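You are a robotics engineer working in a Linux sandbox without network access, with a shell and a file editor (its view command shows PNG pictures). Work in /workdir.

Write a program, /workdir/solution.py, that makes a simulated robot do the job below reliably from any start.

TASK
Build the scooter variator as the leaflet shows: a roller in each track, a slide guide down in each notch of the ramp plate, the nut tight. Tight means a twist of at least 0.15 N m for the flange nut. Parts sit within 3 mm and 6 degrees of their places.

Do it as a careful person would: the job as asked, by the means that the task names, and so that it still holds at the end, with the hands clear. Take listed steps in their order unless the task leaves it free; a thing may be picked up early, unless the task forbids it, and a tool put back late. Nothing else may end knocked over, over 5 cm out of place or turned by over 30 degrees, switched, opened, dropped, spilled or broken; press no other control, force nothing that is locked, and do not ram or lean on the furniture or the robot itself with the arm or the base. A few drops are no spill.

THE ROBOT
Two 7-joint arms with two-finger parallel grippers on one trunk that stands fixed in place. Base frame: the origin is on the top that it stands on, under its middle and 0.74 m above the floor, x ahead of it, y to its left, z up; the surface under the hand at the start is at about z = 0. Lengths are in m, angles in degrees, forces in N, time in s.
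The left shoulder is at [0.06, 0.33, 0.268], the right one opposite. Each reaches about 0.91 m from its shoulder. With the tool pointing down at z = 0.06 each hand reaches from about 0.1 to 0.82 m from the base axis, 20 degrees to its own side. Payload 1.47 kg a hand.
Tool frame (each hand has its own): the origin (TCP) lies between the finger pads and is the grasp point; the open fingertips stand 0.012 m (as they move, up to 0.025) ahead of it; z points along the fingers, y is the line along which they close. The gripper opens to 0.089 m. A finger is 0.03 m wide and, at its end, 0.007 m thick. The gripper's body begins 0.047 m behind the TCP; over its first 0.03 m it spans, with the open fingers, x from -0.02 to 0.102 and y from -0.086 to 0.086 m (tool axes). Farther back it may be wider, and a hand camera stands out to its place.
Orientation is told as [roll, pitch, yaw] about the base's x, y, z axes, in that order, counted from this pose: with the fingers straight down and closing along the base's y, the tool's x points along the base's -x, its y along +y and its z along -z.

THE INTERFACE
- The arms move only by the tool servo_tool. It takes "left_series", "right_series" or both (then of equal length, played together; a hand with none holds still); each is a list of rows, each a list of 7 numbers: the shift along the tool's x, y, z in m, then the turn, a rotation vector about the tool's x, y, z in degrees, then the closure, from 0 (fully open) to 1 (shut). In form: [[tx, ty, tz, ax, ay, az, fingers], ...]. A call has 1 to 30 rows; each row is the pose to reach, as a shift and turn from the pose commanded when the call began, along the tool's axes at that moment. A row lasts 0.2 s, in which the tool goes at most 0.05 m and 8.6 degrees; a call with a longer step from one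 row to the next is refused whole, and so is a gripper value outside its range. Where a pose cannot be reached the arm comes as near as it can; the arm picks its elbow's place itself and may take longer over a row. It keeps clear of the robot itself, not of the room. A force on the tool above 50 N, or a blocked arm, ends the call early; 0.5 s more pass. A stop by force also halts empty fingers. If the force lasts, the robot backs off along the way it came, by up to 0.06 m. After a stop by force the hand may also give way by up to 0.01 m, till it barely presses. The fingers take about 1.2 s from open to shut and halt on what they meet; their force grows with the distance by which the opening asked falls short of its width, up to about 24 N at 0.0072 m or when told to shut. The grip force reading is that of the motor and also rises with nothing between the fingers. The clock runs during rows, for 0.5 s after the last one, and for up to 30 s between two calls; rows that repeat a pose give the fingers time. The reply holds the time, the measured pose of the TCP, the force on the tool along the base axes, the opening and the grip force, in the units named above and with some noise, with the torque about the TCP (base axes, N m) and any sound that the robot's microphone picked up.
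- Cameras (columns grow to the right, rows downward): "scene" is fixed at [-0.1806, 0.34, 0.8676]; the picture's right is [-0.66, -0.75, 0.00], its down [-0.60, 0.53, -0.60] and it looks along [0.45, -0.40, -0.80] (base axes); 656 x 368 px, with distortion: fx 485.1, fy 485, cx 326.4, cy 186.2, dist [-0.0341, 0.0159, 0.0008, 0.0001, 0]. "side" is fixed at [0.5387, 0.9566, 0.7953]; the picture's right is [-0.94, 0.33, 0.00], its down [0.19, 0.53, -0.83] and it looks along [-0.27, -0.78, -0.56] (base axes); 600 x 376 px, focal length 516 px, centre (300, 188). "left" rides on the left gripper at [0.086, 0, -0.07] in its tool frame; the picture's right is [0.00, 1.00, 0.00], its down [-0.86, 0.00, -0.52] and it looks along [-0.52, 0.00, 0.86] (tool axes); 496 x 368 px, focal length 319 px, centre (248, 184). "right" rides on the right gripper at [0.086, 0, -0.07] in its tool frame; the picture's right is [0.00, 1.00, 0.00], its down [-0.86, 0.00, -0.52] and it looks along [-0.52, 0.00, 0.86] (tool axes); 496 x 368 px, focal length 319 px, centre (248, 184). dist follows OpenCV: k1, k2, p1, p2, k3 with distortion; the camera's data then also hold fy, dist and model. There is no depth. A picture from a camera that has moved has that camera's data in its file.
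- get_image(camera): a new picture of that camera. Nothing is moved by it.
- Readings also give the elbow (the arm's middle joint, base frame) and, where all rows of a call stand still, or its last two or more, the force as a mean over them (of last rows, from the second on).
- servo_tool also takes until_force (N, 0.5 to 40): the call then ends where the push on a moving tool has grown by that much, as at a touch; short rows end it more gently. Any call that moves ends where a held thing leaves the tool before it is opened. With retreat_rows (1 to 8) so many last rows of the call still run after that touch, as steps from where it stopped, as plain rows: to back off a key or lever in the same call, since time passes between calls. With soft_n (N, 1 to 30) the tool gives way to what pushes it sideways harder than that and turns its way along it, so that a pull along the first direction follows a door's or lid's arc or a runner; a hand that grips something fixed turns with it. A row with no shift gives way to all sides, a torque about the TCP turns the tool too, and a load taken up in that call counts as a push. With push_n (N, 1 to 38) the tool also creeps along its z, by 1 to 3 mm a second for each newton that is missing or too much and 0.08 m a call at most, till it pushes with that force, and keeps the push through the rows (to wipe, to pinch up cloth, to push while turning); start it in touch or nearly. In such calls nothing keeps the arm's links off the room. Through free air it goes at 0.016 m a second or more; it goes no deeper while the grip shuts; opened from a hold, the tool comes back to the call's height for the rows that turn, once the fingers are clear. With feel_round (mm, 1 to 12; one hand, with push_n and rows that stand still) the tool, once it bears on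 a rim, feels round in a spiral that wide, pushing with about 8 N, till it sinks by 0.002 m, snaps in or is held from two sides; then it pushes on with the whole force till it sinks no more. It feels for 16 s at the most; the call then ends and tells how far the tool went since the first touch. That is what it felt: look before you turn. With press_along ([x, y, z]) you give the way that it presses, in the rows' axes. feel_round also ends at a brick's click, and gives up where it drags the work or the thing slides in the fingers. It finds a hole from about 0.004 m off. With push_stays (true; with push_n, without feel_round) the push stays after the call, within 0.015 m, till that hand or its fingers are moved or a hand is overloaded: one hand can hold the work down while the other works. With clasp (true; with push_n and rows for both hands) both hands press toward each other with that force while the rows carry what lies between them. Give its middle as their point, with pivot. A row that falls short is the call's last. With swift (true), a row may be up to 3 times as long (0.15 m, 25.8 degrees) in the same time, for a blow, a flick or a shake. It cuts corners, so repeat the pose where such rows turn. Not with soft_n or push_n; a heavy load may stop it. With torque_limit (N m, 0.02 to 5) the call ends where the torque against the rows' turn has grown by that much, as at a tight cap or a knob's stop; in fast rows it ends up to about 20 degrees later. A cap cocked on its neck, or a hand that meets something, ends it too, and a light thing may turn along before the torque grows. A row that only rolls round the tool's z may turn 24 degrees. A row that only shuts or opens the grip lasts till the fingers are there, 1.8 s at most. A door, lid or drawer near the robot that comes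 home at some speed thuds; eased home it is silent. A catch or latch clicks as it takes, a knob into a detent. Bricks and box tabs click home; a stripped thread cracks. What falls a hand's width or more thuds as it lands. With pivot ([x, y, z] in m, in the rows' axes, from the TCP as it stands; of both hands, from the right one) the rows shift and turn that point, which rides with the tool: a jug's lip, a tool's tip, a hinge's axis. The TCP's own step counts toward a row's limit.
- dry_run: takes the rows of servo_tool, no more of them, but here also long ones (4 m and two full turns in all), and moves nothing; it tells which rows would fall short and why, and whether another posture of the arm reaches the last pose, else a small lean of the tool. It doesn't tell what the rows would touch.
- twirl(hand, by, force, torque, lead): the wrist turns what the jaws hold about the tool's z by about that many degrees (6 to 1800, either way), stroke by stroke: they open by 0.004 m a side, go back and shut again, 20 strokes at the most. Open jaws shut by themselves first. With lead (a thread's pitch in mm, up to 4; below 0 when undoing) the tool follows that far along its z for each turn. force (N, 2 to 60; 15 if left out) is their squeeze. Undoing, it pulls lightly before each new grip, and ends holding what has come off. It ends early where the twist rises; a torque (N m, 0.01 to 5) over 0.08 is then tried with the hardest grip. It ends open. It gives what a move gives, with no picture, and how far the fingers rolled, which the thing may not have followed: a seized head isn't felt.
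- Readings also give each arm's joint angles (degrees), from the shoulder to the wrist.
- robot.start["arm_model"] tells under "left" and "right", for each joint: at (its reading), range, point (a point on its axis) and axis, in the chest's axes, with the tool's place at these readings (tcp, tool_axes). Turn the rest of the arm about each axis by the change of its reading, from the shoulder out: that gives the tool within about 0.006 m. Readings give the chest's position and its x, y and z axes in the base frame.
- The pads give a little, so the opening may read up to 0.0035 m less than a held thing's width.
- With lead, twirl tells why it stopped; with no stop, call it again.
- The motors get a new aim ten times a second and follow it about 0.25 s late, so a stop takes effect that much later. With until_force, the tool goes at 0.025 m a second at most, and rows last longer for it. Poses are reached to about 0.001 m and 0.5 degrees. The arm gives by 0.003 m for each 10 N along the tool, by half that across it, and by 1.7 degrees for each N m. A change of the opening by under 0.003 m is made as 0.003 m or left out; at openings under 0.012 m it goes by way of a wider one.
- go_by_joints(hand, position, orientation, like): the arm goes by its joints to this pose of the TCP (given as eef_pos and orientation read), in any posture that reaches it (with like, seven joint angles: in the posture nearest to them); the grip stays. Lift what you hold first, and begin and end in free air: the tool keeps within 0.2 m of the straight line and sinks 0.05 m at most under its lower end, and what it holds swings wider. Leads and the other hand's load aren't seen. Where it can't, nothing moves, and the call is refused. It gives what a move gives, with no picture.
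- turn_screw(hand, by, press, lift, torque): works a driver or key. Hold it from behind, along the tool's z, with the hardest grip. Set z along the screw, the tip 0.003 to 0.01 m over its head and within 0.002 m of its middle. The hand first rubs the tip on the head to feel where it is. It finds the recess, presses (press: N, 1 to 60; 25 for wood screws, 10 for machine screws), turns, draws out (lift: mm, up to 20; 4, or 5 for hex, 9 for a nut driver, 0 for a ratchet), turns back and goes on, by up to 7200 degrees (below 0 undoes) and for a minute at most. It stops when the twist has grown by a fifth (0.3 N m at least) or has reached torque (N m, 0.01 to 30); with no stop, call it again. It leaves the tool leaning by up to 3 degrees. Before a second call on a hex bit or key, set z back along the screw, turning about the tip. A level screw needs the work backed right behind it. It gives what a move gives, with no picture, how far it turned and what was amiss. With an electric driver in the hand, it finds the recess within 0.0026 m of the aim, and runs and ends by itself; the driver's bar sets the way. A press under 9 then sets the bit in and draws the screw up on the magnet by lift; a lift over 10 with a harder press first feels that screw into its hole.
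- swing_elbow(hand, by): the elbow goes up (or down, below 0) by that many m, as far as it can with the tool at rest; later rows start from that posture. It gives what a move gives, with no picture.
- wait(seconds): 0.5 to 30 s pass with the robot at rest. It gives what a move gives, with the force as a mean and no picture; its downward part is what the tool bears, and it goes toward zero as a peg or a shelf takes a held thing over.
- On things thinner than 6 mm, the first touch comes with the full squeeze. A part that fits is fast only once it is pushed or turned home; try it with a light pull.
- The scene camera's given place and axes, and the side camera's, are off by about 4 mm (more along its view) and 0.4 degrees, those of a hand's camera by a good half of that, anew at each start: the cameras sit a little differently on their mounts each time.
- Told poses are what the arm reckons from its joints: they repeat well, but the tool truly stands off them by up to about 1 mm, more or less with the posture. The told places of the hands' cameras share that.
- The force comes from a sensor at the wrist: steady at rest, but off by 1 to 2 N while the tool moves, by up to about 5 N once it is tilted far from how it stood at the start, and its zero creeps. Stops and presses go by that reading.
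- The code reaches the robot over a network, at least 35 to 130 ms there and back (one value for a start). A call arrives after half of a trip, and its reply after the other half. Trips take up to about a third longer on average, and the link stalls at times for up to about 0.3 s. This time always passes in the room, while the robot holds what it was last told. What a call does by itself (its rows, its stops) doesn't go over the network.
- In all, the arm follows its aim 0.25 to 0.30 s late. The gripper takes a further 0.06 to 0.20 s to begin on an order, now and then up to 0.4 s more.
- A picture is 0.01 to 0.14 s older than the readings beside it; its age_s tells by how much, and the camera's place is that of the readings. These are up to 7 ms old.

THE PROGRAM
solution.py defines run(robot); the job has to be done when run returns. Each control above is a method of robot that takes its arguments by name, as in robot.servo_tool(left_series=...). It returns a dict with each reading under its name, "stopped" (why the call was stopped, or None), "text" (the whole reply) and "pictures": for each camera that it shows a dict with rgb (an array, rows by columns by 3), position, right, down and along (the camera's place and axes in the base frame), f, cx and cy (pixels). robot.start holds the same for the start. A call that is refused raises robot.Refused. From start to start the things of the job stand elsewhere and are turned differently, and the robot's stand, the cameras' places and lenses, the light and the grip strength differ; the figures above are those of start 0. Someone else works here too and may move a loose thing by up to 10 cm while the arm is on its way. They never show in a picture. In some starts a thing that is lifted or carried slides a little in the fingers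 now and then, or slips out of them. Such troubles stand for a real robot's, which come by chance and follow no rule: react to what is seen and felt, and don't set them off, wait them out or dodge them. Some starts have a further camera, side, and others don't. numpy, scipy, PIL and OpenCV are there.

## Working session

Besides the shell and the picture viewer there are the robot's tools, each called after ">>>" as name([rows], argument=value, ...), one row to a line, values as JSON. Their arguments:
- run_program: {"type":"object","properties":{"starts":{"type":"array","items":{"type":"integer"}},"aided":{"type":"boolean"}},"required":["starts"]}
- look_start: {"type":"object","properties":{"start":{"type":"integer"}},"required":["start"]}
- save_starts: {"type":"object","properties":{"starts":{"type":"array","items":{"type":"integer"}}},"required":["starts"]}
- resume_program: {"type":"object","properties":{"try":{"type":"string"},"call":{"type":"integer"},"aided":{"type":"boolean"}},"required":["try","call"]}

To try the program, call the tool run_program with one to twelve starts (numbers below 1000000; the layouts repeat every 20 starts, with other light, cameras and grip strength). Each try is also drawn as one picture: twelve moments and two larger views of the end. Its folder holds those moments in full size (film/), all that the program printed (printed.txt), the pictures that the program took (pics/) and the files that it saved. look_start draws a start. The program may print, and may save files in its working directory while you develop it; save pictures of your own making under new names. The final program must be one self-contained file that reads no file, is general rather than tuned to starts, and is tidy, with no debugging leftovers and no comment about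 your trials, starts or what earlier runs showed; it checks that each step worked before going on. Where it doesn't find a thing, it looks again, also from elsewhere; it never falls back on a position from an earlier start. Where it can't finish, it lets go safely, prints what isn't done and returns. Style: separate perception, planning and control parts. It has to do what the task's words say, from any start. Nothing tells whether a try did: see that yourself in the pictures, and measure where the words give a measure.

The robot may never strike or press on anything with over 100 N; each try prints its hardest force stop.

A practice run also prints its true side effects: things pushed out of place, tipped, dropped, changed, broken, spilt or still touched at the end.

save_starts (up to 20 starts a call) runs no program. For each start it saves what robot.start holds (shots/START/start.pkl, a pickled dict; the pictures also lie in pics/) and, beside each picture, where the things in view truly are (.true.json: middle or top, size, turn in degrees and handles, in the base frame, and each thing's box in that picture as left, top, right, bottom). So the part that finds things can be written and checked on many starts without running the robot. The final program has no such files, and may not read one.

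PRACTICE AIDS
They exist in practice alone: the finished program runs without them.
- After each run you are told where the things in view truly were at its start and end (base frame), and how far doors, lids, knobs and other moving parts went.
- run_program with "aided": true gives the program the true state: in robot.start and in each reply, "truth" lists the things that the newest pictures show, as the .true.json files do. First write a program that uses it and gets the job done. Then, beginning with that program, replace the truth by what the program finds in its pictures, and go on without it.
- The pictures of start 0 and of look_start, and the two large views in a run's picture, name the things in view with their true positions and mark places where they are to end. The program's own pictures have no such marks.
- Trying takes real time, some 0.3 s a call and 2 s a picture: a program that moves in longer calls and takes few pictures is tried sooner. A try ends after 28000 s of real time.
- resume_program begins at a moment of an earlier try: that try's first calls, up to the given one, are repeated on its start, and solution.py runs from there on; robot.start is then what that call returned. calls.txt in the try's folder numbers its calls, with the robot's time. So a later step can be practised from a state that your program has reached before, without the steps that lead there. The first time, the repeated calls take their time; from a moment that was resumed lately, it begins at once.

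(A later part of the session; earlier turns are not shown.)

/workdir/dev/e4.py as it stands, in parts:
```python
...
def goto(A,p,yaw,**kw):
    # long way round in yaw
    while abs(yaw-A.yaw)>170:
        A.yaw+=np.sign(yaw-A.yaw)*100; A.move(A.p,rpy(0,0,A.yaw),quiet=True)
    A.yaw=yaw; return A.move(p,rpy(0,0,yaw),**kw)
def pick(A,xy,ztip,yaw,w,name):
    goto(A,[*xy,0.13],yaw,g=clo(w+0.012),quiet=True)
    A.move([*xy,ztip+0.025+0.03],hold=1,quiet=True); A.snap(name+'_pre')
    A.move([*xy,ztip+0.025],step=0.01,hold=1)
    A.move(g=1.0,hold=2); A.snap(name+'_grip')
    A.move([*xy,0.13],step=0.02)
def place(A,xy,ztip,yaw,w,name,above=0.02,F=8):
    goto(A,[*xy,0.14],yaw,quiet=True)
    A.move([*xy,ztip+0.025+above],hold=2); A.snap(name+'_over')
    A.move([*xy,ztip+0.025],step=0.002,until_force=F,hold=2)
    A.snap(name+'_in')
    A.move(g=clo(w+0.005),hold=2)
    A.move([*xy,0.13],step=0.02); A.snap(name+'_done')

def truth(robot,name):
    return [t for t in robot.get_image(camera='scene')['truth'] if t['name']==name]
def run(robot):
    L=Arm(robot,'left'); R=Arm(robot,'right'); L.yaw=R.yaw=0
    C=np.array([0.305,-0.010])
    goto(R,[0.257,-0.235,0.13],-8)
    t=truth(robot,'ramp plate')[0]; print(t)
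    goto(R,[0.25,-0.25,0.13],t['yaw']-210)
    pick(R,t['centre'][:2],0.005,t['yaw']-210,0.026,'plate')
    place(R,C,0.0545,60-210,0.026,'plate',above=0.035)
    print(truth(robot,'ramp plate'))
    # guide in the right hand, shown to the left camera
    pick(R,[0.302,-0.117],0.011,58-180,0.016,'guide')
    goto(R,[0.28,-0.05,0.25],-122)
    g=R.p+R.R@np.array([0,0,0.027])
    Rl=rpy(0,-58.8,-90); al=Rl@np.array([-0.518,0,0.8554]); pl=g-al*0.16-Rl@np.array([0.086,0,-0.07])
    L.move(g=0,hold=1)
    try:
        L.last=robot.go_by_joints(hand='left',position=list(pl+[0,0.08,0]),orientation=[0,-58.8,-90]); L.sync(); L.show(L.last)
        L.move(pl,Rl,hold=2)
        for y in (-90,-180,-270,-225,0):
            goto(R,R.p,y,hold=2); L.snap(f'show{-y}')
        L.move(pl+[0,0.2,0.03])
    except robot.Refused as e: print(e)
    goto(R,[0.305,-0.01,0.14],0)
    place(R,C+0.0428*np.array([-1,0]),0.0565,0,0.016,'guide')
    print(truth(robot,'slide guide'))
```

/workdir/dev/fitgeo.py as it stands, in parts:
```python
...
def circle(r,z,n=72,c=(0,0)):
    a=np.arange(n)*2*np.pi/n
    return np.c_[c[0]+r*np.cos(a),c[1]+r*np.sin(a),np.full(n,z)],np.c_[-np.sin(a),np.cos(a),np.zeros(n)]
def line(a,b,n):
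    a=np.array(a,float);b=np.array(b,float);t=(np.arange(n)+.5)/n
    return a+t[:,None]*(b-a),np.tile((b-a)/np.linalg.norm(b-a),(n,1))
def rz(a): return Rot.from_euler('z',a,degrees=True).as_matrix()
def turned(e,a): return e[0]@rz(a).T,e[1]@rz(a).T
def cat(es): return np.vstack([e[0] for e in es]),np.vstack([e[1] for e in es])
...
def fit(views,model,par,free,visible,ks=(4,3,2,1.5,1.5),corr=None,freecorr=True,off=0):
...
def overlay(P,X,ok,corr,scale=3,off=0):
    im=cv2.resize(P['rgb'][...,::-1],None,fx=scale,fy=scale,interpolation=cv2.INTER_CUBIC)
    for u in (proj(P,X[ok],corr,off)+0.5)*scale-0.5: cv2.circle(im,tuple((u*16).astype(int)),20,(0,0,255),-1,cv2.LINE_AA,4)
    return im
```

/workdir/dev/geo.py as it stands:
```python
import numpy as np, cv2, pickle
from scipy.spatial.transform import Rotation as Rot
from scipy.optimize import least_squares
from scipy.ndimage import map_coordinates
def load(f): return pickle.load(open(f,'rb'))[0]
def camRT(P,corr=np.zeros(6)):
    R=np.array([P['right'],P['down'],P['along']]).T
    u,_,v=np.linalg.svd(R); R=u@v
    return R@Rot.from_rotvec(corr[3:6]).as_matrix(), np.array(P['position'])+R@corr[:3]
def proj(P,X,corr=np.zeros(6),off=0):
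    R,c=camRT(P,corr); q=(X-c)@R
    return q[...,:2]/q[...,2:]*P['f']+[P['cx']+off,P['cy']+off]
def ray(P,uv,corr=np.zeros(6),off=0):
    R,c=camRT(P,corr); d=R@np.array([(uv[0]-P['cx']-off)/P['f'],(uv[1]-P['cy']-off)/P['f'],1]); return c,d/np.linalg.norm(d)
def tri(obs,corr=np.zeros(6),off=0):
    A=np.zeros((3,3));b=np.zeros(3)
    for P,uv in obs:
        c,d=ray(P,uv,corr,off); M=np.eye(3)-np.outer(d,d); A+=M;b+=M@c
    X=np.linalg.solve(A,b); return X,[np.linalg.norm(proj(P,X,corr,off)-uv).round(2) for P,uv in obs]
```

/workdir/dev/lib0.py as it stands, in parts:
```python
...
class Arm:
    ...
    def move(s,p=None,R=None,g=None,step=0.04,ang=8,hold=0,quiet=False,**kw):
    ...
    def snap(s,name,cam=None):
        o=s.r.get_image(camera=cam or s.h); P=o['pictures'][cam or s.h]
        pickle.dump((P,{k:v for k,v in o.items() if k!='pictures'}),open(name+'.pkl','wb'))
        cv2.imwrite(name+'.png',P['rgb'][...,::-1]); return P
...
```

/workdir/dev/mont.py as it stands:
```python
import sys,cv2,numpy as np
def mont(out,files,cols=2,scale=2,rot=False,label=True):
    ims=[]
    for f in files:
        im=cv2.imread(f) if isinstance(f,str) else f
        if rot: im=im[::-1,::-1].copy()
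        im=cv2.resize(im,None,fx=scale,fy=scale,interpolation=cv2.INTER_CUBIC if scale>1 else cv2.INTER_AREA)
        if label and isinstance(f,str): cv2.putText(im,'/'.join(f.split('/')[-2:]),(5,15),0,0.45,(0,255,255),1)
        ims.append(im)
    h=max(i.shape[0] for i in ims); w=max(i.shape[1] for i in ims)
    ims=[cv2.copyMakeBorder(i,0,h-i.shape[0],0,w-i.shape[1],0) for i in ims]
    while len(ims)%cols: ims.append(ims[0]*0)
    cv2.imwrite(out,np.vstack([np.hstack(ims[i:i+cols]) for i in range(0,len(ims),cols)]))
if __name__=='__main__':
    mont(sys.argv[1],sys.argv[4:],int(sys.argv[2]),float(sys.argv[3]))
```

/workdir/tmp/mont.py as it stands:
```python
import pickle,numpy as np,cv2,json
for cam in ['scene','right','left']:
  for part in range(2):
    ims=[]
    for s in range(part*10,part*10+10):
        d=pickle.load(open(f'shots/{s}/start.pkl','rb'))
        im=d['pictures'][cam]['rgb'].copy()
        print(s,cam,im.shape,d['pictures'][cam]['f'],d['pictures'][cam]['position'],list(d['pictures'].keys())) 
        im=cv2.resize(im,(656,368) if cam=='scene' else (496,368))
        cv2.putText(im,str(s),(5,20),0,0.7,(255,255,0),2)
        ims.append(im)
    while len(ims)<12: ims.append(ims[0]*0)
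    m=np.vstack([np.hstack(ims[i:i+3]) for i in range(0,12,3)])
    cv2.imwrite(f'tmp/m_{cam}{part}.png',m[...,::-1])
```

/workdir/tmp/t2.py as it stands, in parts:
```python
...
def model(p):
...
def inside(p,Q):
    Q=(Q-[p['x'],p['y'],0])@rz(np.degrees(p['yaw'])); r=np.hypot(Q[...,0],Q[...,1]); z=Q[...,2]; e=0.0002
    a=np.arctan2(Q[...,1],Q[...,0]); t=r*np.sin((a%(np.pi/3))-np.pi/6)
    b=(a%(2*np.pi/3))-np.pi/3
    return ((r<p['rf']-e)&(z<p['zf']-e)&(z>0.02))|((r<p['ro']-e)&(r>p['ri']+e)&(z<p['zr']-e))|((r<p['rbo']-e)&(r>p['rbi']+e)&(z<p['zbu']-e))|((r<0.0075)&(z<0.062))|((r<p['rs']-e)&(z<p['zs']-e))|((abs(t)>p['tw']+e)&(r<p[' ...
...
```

View /workdir/tmp/a.png

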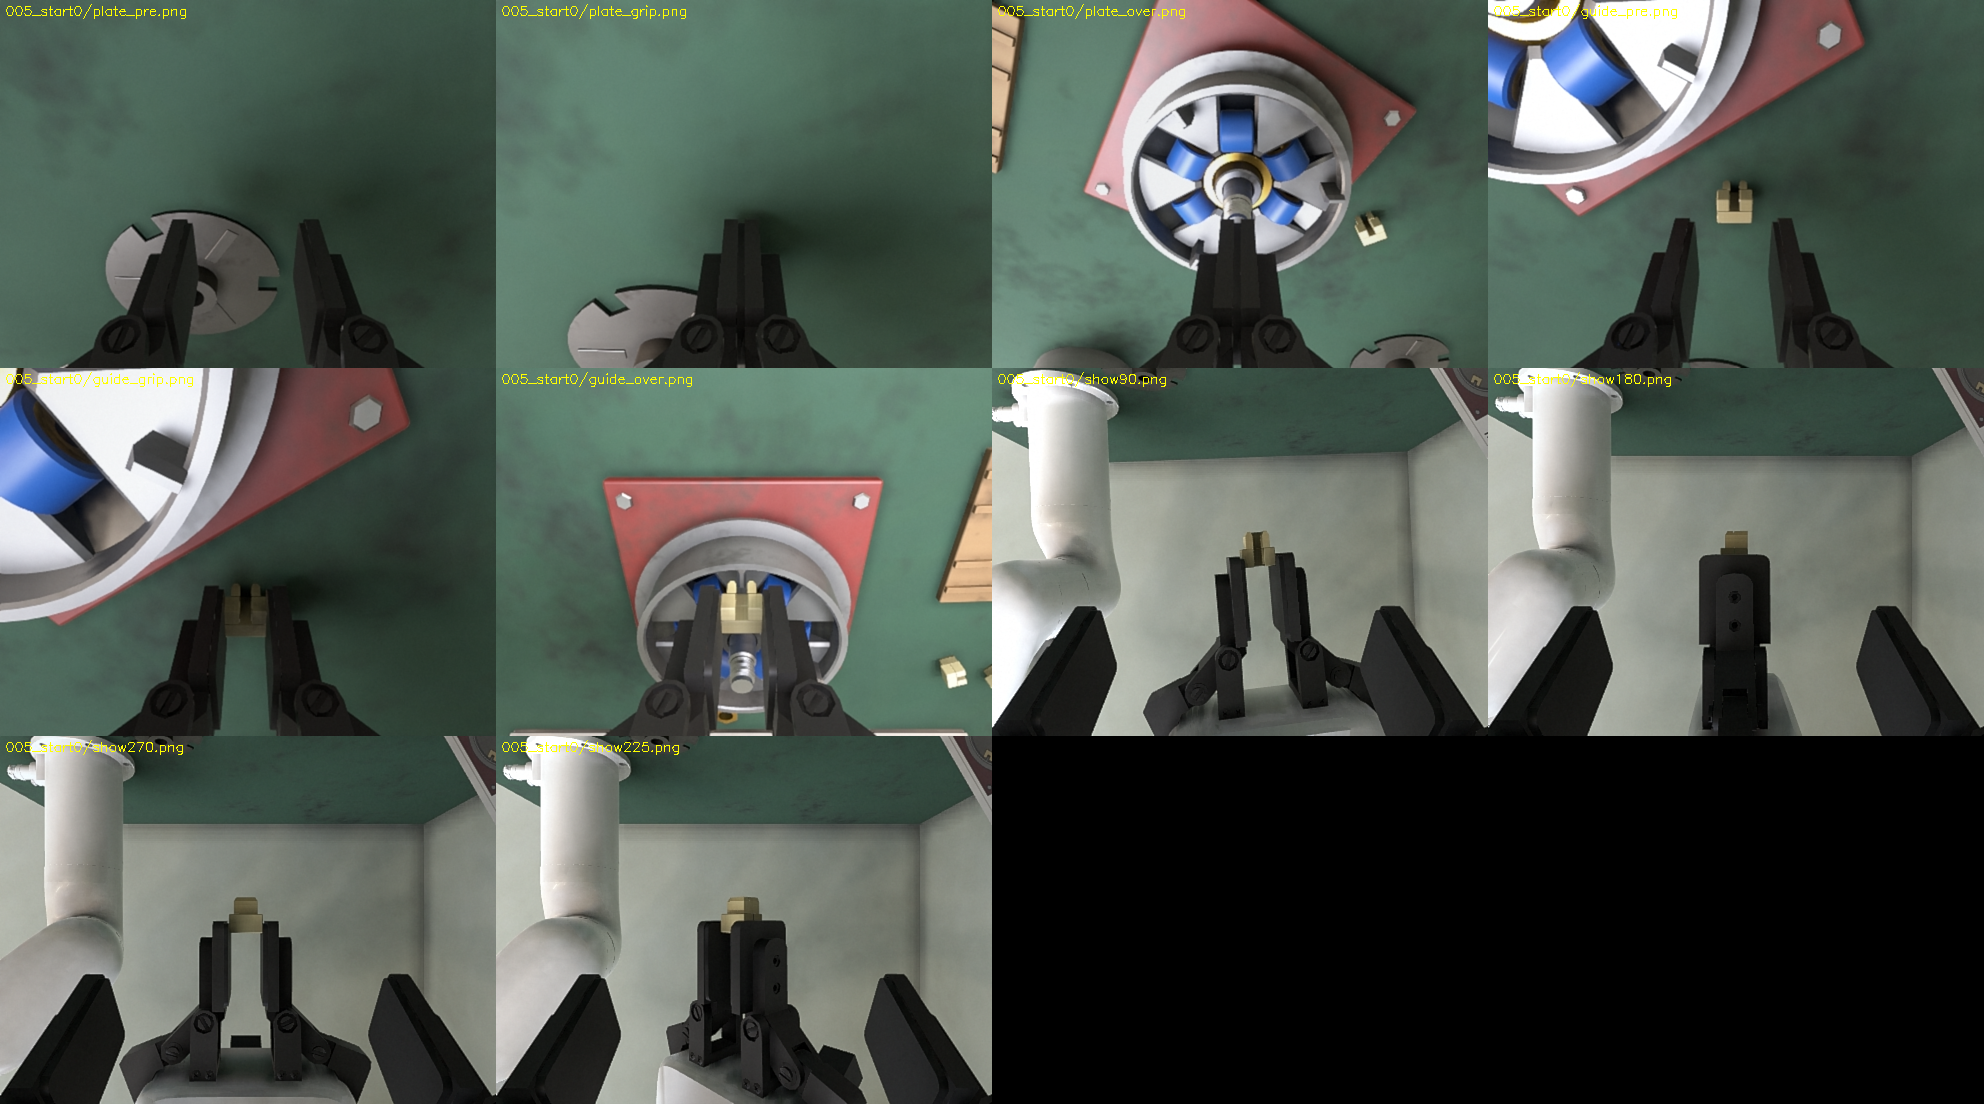

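```bash
cd /workdir; python3 - <<'E'
import cv2,numpy as np,sys
sys.path.insert(0,'dev')
from mont import mont
d='runs/005_start0/'
g=lambda im:(255*(im/255.)**0.7).astype(np.uint8)
ims=[g(cv2.imread(d+n+'.png')[150:215,x-35:x+35]) for n,x in [('show90',265),('show180',247),('show270',246),('show225',246)]]
ims+=[g(cv2.imread(d+n+'.png')[y:y+65,210:280]) for n,y in [('guide_pre',170),('guide_over',205)]]
mont('tmp/a.png',ims,3,9)
ims=[g(cv2.imread(d+n+'.png')[150:368,110:390]) for n in ['show180','show270']]
mont('tmp/b.png',ims,2,3.5)
E
```

```text
(no output)
```

View /workdir/tmp/a.png

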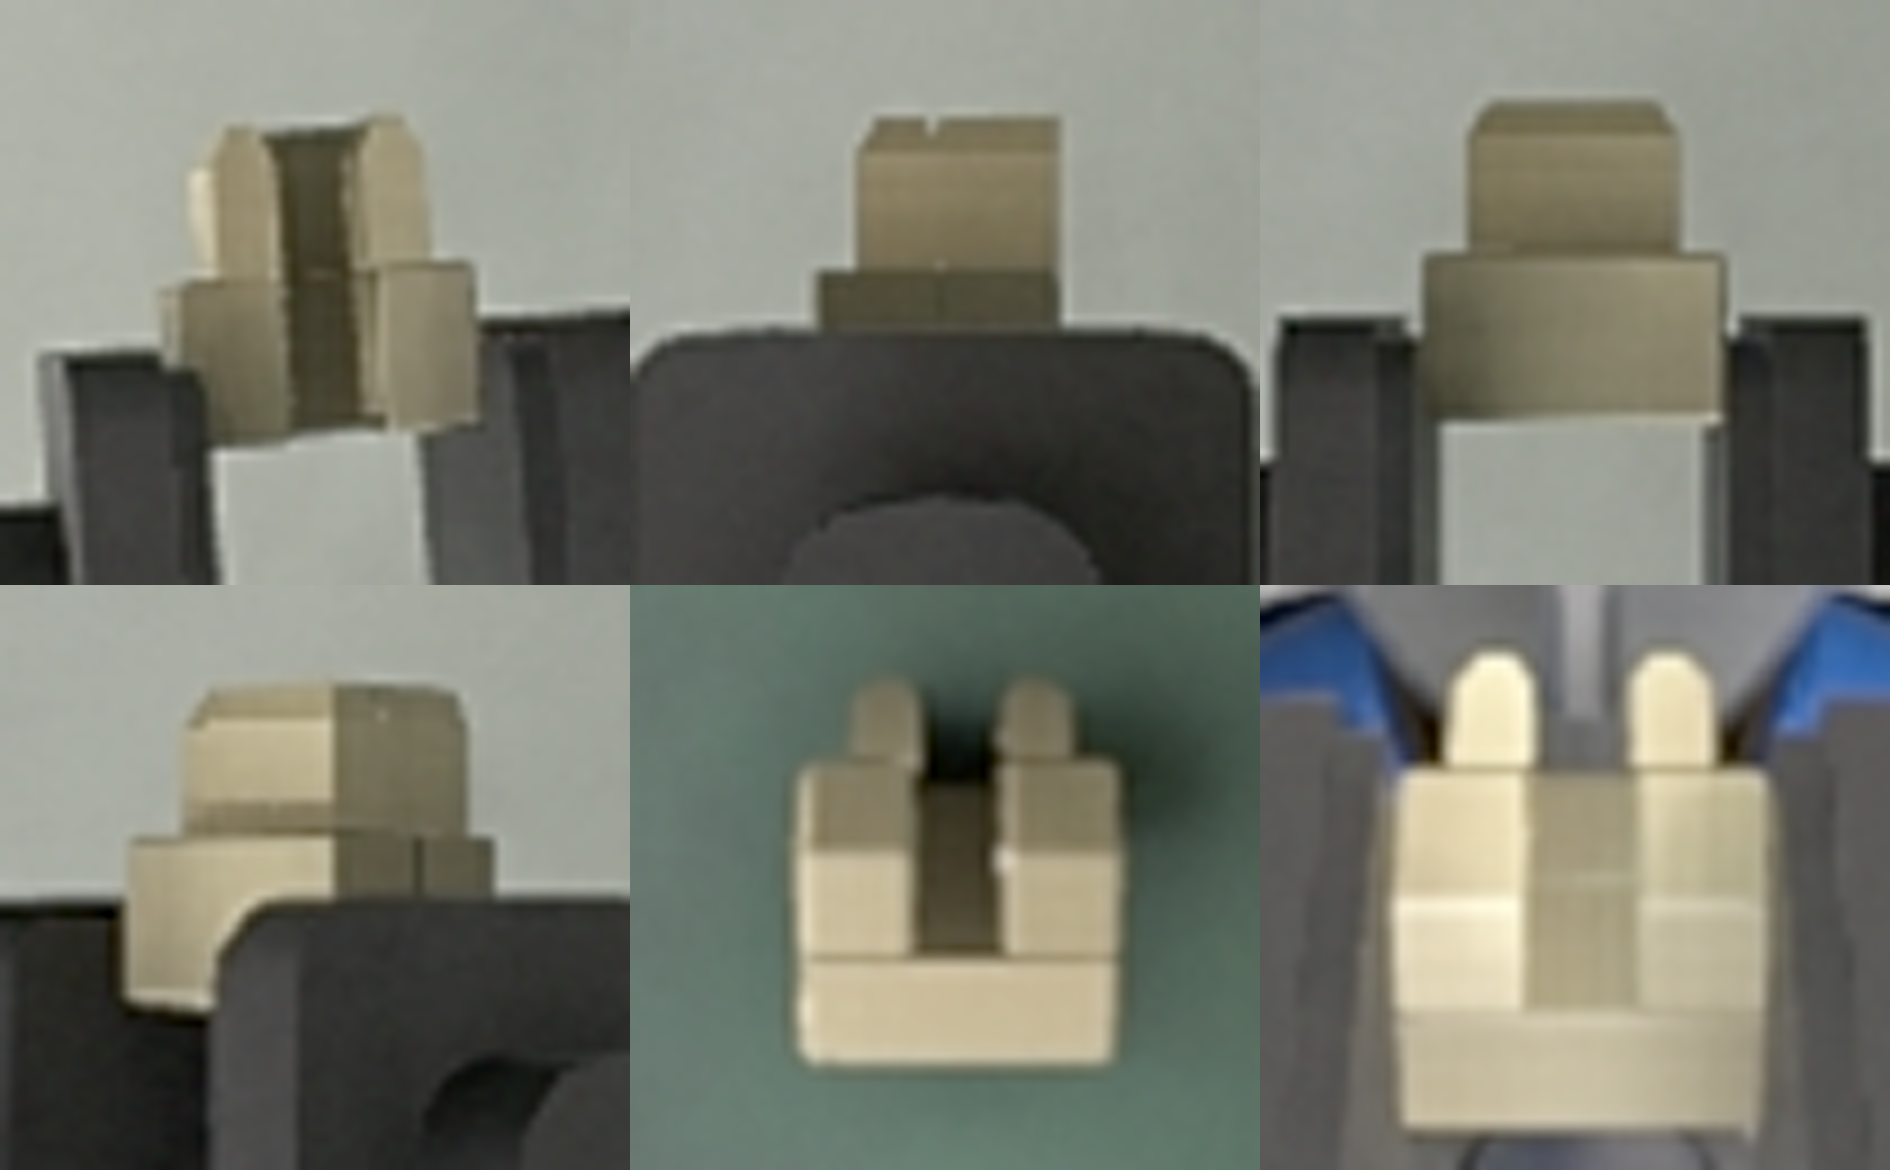

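View /workdir/tmp/b.png

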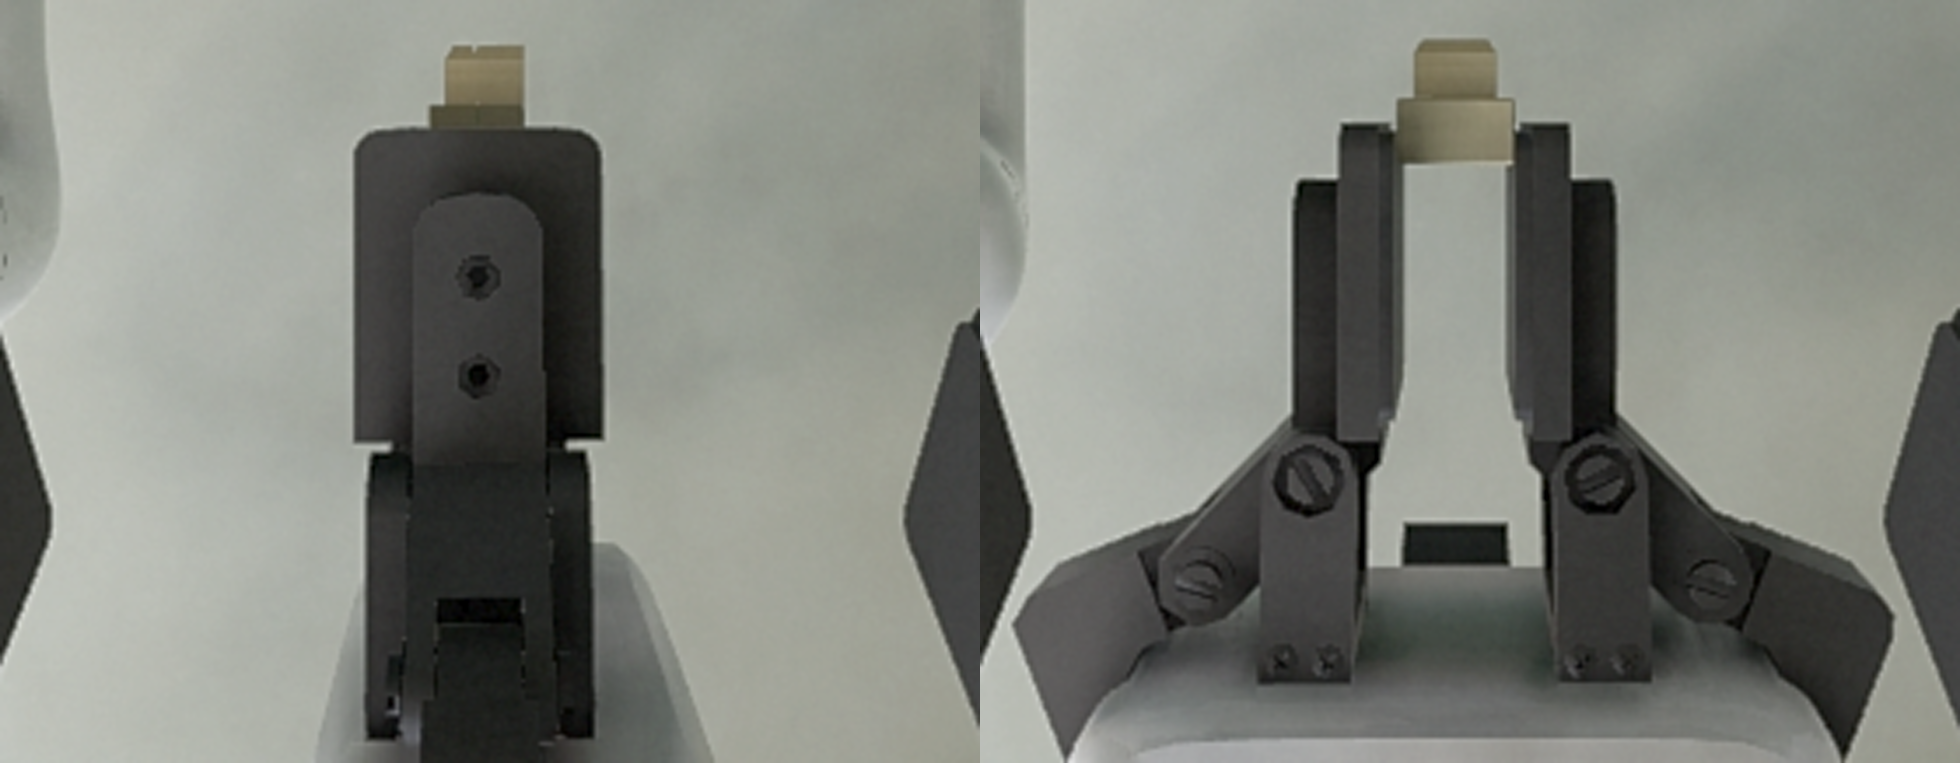

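```bash
cd /workdir; cat > tmp/t3.py <<'E'
import sys; sys.path.insert(0,'dev')
from fitgeo import *
corr=np.array([0.00022,0.00106,0.00141,-0.00008,0.00126,-0.00254])
d='runs/003_start0/'; d2='runs/002_start0/'
def pose(p,e):
    X,T=turned(e,np.degrees(p['yaw'])); return X+[p['x'],p['y'],0],T
def local(p,Q): return (Q-[p['x'],p['y'],0])@rz(np.degrees(p['yaw']))
def mkvis(inside):
    def visible(p,X,c):
        d=c-X; d/=np.linalg.norm(d,axis=1)[:,None]
        return ~inside(p,local(p,X[:,None]+d[:,None]*np.arange(0.0003,0.06,0.0003)[None,:,None])).any(1)
    return visible
e=0.00015
ims=[]
def go(name,V,model,par,inside,fixed=(),ks=(4,3,2,1.5,1.5)):
    vis=mkvis(inside)
    p,_=fit(V,model,par,[k for k in par if k not in fixed],vis,corr=corr,freecorr=False,off=-0.5,ks=ks)
    print(name,{k:round(float(v)*1000,2) for k,v in p.items()})
    X,_=model(p)
    for P in V[:3]:
        uv=proj(P,X,corr); c=uv.mean(0); h=np.ptp(uv,axis=0).max()/2+8; s=int(round(240/h))
        im=overlay(P,X,vis(p,X,camRT(P,corr)[1]),corr,scale=s,off=-0.5); im=cv2.copyMakeBorder(im,300,300,300,300,0); c=(c*s).astype(int)+300
        ims.append(im[c[1]-245:c[1]+245,c[0]-245:c[0]+245])
# plate
def plate(p):
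    X,T=circle(p['R'],p['t'],120); a=np.degrees(np.arctan2(X[:,1],X[:,0]))%120; m=(a>9)&(a<111); es=[(X[m],T[m])]
    for a in (0,120,240):
        for s in (1,-1): es.append(turned(line([p['rn'],s*p['wn'],p['t']],[0.047,s*p['wn'],p['t']],6),a))
        es.append(turned(line([p['rn'],-0.006,p['t']],[p['rn'],0.006,p['t']],8),a))
    es+=[circle(p['rh'],p['h'],36),circle(p['ri'],p['h'],30),circle(p['rh'],p['t'],36)]
    return pose(p,cat(es))
def pin(p,Q):
    r=np.hypot(Q[...,0],Q[...,1]); return (r<p['rh']-e)&(r>p['ri']+e)&(Q[...,2]<p['h']-e)
go('plate',[load(d2+'plate0.pkl'),load(d2+'plate1.pkl'),load('runs/005_start0/plate_pre.pkl')][:2],plate,dict(x=.257,y=-.235,yaw=np.radians(82),R=.0485,t=.002,rn=.0374,wn=.0062,rh=.0135,h=.014,ri=.0075),pin)
def nut(p):
    es=[circle(p['R'],p['t'],36),circle(p['ri'],p['h'],24)]
    k=p['af']*np.tan(np.pi/6)
    for a in range(0,360,60):
        es+=[turned(line([p['af'],-k,z],[p['af'],k,z],6),a) for z in (p['h'],p['t'])]+[turned(line([p['af'],k,p['t']],[p['af'],k,p['h']],4),a)]
    return pose(p,cat(es))
def nin(p,Q):
    r=np.hypot(Q[...,0],Q[...,1]); a=np.arctan2(Q[...,1],Q[...,0]); return (r*np.cos((a+np.pi/6)%(np.pi/3)-np.pi/6)<p['af']-e)&(r>p['ri']+e)&(Q[...,2]<p['h']-e)
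go('nut',[load(d+'n0.pkl'),load(d+'p_0.pkl'),load(d+'plow.pkl'),load(d+'p_30.pkl')],nut,dict(x=.433,y=-.025,yaw=np.radians(-31),R=.0135,t=.002,af=.0095,h=.012,ri=.006),nin)
def sleeve(p): return pose(p,cat([circle(p['R'],p['h'],36),circle(p['ri'],p['hi'],30),circle(p['R'],0.0005,36)]))
def sin_(p,Q):
    r=np.hypot(Q[...,0],Q[...,1]); return (r<p['R']-e)&(r>p['ri']+e)&(Q[...,2]<p['h']-e)
go('sleeve',[load(d+'s0.pkl'),load(d+'s1.pkl'),load('runs/004_start0/sleeve_pre.pkl')],sleeve,dict(x=.141,y=.016,yaw=0.,R=.012,h=.041,hi=.041,ri=.0078),sin_,fixed=['yaw'])
def guide(p):
    f,b,w,s,h,m,fw,fb=[p[k] for k in 'f b w s h m fw fb'.split()]; b=-f; sb=p['sb']
    U=[(b,-w),(f,-w),(f,-s),(sb,-s),(sb,s),(f,s),(f,w),(b,w)]; es=[]
    for i in range(8):
        a,c=U[i],U[(i+1)%8]; n=max(2,int(np.hypot(a[0]-c[0],a[1]-c[1])/0.0012))
        es+=[line([*a,h],[*c,h],n),line([*a,m],[*a,h],6)]
        if i in (0,6,7): es.append(line([*a,m],[*c,m],n))
    for x,y in [(fb,fw),(fb,-fw),(f,fw),(f,-fw),(f,s),(f,-s)]: es.append(line([x,y,0.002],[x,y,m],5))
    return pose(p,cat(es))
def gin(p,Q):
    x,y,z=Q[...,0],abs(Q[...,1]),Q[...,2]
    return (((abs(x)<p['f']-e)&(y<p['w']-e)&(z>p['m']+e)&(z<p['h']-e))|((x>p['fb']+e)&(x<p['f']-e)&(y<p['fw']-e)&(z<p['m']+2*e)))&~((x>p['sb']-e)&(y<p['s']+e))
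go('guide',[load(d+'g_0.pkl'),load(d+'g_1.pkl'),load('runs/005_start0/guide_pre.pkl'),load(d+'g_2.pkl')],guide,dict(x=.302,y=-.117,yaw=np.radians(58),f=.0064,b=0,w=.008,s=.0023,h=.017,m=.0083,fw=.0056,fb=-.0043,sb=0.0001),gin,fixed=['b'],ks=(2,2,1.5,1.5))
while len(ims)%4: ims.append(ims[0]*0)
cv2.imwrite('tmp/a.png',np.vstack([np.hstack(ims[i:i+4]) for i in range(0,len(ims),4)]))
E
python3 tmp/t3.py
```

```text
med res 0.10979875620892711 472
plate {'x': 256.67, 'y': -234.74, 'yaw': 1426.11, 'R': 48.39, 't': 3.21, 'rn': 36.62, 'wn': 5.94, 'rh': 13.9, 'h': 14.1, 'ri': 7.2}
med res 0.23430449337101217 481
nut {'x': 432.32, 'y': -24.91, 'yaw': -533.32, 'R': 13.4, 't': 1.58, 'af': 9.54, 'h': 11.59, 'ri': 5.92}
med res 0.24484242325587252 254
sleeve {'x': 140.91, 'y': 15.96, 'yaw': 0.0, 'R': 11.89, 'h': 39.86, 'hi': 39.97, 'ri': 7.31}
med res 0.21706724352504586 448
guide {'x': 301.55, 'y': -117.31, 'yaw': 1007.57, 'f': 6.51, 'b': 0.0, 'w': 8.0, 's': 2.27, 'h': 16.53, 'm': 8.08, 'fw': 5.76, 'fb': -4.28, 'sb': 0.05}
```

View /workdir/tmp/a.png

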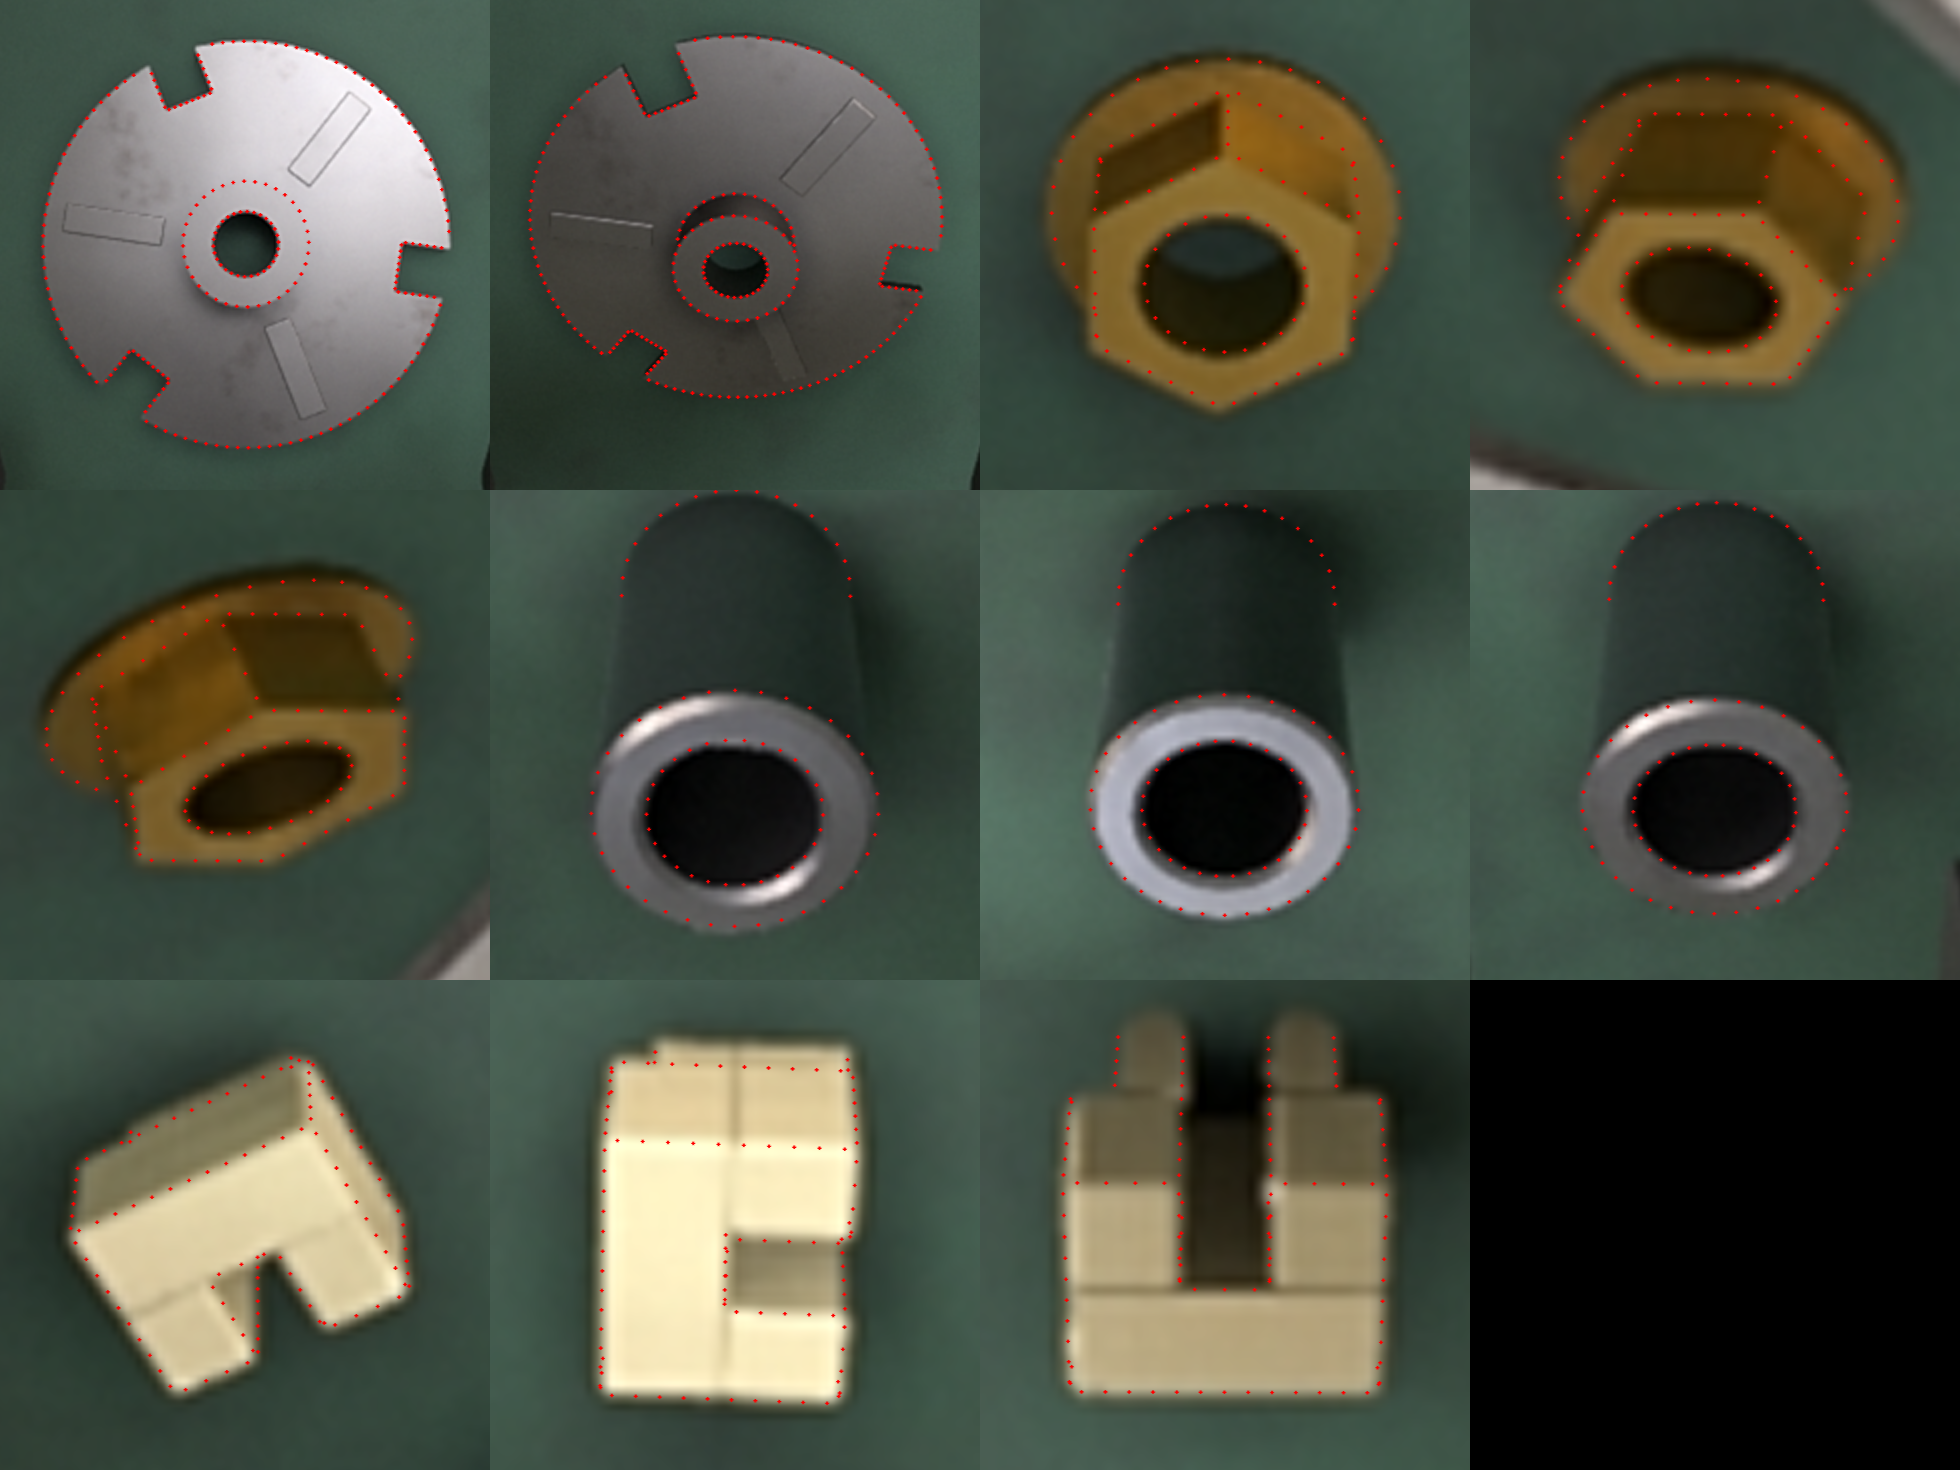

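```bash
cd /workdir; python3 - <<'E'
s=open('dev/e3.py').read()
s=s[:s.index('def run')]
s+='''
def truth(robot,name):
    t=[t for t in robot.get_image(camera='scene')['truth'] if t['name']==name]
    print([(x['centre'],x['yaw'],x['tilt']) for x in t]); return t
def run(robot):
    L=Arm(robot,'left'); R=Arm(robot,'right'); L.yaw=R.yaw=0
    C=np.array([0.305,-0.010])
    goto(R,[0.257,-0.235,0.13],-8); R.move([0.257,-0.235,0.06],hold=2)
    t=truth(robot,'ramp plate')[0]
    R.move([0.257,-0.235,0.13])
    goto(R,[0.25,-0.25,0.13],t['yaw']-210)
    pick(R,t['centre'][:2],0.005,t['yaw']-210,0.028,'plate')
    place(R,C,0.055,60-210,0.028,'plate',above=0.035)
    truth(robot,'ramp plate')
    pick(R,[0.3017,-0.1172],0.009,58-180,0.016,'guide0')
    place(R,C+0.0415*np.array([-1,0]),0.057,0,0.016,'guide0')
    truth(robot,'slide guide')
    goto(R,[0.3,-0.3,0.25],0)
    pick(L,[0.379,0.148],0.009,114,0.016,'guide1')
    place(L,C+0.0415*np.array([0.5,0.866]),0.057,60,0.016,'guide1')
    truth(robot,'slide guide')
    pick(L,[0.387,0.188],0.009,-32,0.016,'guide2')
    place(L,C+0.0415*np.array([0.5,-0.866]),0.057,120,0.016,'guide2')
    truth(robot,'slide guide')
    goto(L,[0.3,0.3,0.25],30)
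    pick(R,[0.4325,-0.025],0.003,-1,0.019,'nut')
    goto(R,[*C,0.14],-60,quiet=True)
    R.move([*C,0.003+0.025+0.077+0.005],hold=2); R.snap('nut_over')
    R.move([*C,0.003+0.025+0.066],step=0.001,until_force=4,hold=2); R.snap('nut_on')
    truth(robot,'flange nut')
'''
open('dev/e4.py','w').write(s)
E
cat dev/lib0.py dev/e4.py > solution.py
```

```text
(no output)
```

>>> resume_program(try="004_start0", call=109, aided=true)

```text
start 0: the program ran to its end; ended at 256 s after 84 calls; force stops 0; side effects: va nut is still touched; pressed on wallx- with the arm or base; picture: runs/006_start0/film.png
truly, at the start (base frame, m): steel sleeve middle [0.141, 0.016, 0.021], turned -122.0 degrees; roller weight middle [0.232, 0.224, 0.016], turned 2.0 degrees; roller weight middle [0.233, 0.18, 0.016], turned 2.0 degrees; roller weight middle [0.235, 0.136, 0.016], turned 2.0 degrees; roller weight middle [0.289, 0.226, 0.016], turned -178.0 degrees; roller weight middle [0.291, 0.182, 0.016], turned -178.0 degrees; roller weight middle [0.292, 0.138, 0.016], turned -178.0 degrees; ramp plate middle [0.257, -0.235, 0.007], turned 82.0 degrees; slide guide middle [0.302, -0.117, 0.009], turned 58.0 degrees; slide guide middle [0.379, 0.148, 0.009], turned 114.0 degrees; slide guide middle [0.387, 0.188, 0.009], turned 148.0 degrees; flange nut middle [0.433, -0.025, 0.006], turned -31.0 degrees; leaflet middle [0.566, -0.015, 0.133], turned -90.0 degrees; roller board middle [0.262, 0.181, 0.004], turned -88.0 degrees; new brake pad middle [0.345, 0.556, 0.031], turned -90.0 degrees
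truly, at the end (base frame, m): steel sleeve middle [0.305, -0.01, 0.029], turned -126.0 degrees; roller weight middle [0.281, 0.004, 0.04], turned 150.0 degrees; roller weight middle [0.306, 0.018, 0.04], turned 90.0 degrees; roller weight middle [0.329, 0.004, 0.04], turned -149.0 degrees; roller weight middle [0.329, -0.024, 0.04], turned -29.0 degrees; roller weight middle [0.305, -0.037, 0.04], turned -88.0 degrees; roller weight middle [0.281, -0.024, 0.04], turned 30.0 degrees; ramp plate middle [0.179, -0.27, 0.007], turned 79.0 degrees; slide guide middle [0.27, -0.01, 0.052], turned -172.0 degrees; slide guide middle [0.326, 0.026, 0.053], turned 60.0 degrees; slide guide middle [0.326, -0.046, 0.053], turned -60.0 degrees; flange nut middle [0.305, -0.01, 0.077], turned -90.0 degrees; roller board middle [0.262, 0.181, 0.004], turned -88.0 degrees; leaflet middle [0.566, -0.015, 0.133], turned -90.0 degrees; new brake pad middle [0.345, 0.556, 0.031], turned -90.0 degrees; pad stand middle [0.345, 0.58, 0.01], turned -90.0 degrees
3.5 J [128.5, -10.6, -108.4, 151.4, -22.8, 27.1, -171.7]  
t 225.8 left cmd [0.387 0.188 0.13 ] at [0.3877, 0.1867, 0.1298] [0.1, 0.0, -31.9] F [0.3, 0.2, -0.5] T [-0.03, 0.05, 0.03] w 0.016 23.6 J [85.5, -26.1, -61.4, 146.7, -30.1, 50.7, -164.9]  
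t 231.5 left cmd [ 0.3258 -0.0459  0.102 ] at [0.3267, -0.0469, 0.1007] [-0.1, -0.2, 119.9] F [0.0, 0.4, -0.4] T [-0.07, 0.02, 0.02] w 0.016 23.9 J [90.7, 11.4, -36.5, 128.3, 9.7, 43.1, -12.5]  
t 234.6 left cmd [ 0.3258 -0.0459  0.082 ] at [0.3263, -0.0462, 0.0816] [0.0, -0.4, 119.9] F [-2.0, 2.3, 2.5] T [-0.04, 0.13, 0.01] w 0.016 24.1 J [89.5, 14.0, -35.0, 129.0, 12.3, 40.5, -14.3]  
t 236.1 left cmd [ 0.3258 -0.0459  0.082 ] at [0.3275, -0.0465, 0.0813] [-0.1, 0.2, 119.9] F [0.4, 2.0, 2.2] T [-0.1, 0.08, 0.02] w 0.0212 0.2 J [89.5, 13.9, -35.1, 129.3, 12.3, 39.7, -14.3]  
t 237.3 left cmd [ 0.3258 -0.0459  0.13  ] at [0.3266, -0.0465, 0.1288] [-0.2, 0.1, 119.9] F [0.0, 0.2, -0.1] T [-0.02, 0.02, 0.03] w 0.0212 0.0 J [90.6, 7.4, -36.4, 127.4, 5.8, 46.7, -9.7]  
[([0.27, -0.01, 0.052], -172.0, 55), ([0.326, 0.026, 0.053], 60.0, 0), ([0.326, -0.046, 0.053], -60.0, 0)]
t 240.5 left cmd [0.3  0.3  0.25] at [0.3004, 0.2994, 0.2486] [-0.2, -0.1, 30.2] F [0.2, 0.2, -0.7] T [-0.03, 0.05, 0.02] w 0.0212 0.0 J [70.7, -70.9, -40.1, 148.8, -37.7, 95.3, -98.6]  
t 245.3 right cmd [ 0.4325 -0.025   0.028 ] at [0.4321, -0.0251, 0.0279] [0.0, 0.0, -1.2] F [-0.1, -0.4, -0.4] T [0.07, 0.0, -0.01] w 0.0312 0.1 J [87.0, 32.0, -48.1, 123.9, 37.9, 39.9, -166.0]  
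t 247.1 right cmd [ 0.4325 -0.025   0.028 ] at [0.432, -0.0251, 0.0278] [0.0, 0.0, -1.2] F [0.1, -0.3, -0.3] T [0.06, 0.02, -0.01] w 0.0188 24.4 J [87.0, 31.9, -48.1, 124.0, 37.9, 39.9, -166.0]  
t 249.0 right cmd [ 0.4325 -0.025   0.13  ] at [0.4325, -0.0254, 0.1298] [0.0, 0.0, -1.1] F [-0.1, -0.1, -0.5] T [0.01, -0.01, -0.01] w 0.0188 23.9 J [99.0, 19.6, -62.9, 121.9, 22.5, 51.1, -156.0]  
t 252.7 right cmd [ 0.305 -0.01   0.11 ] at [0.3048, -0.0103, 0.11] [0.2, 0.0, -59.8] F [-0.2, -0.3, -0.4] T [0.04, -0.03, 0.0] w 0.0188 24.4 J [147.3, 21.2, -95.2, 139.4, 29.7, 46.4, -89.8]  
t 255.7 right cmd [ 0.305 -0.01   0.094] at [0.3049, -0.0094, 0.0995] [0.2, 0.0, -59.8] F [-0.4, 0.9, -0.3] T [0.06, -0.01, -0.01] w 0.0188 23.9 J [143.6, 20.4, -90.9, 139.9, 29.8, 44.3, -89.8] STOP stopped in row 12 (right hand): the force on the tool changed by as much as was asked; the commanded pose now lies on the row's line, as far along as the tool got
[([0.305, -0.01, 0.077], -90.0, 0)]
```

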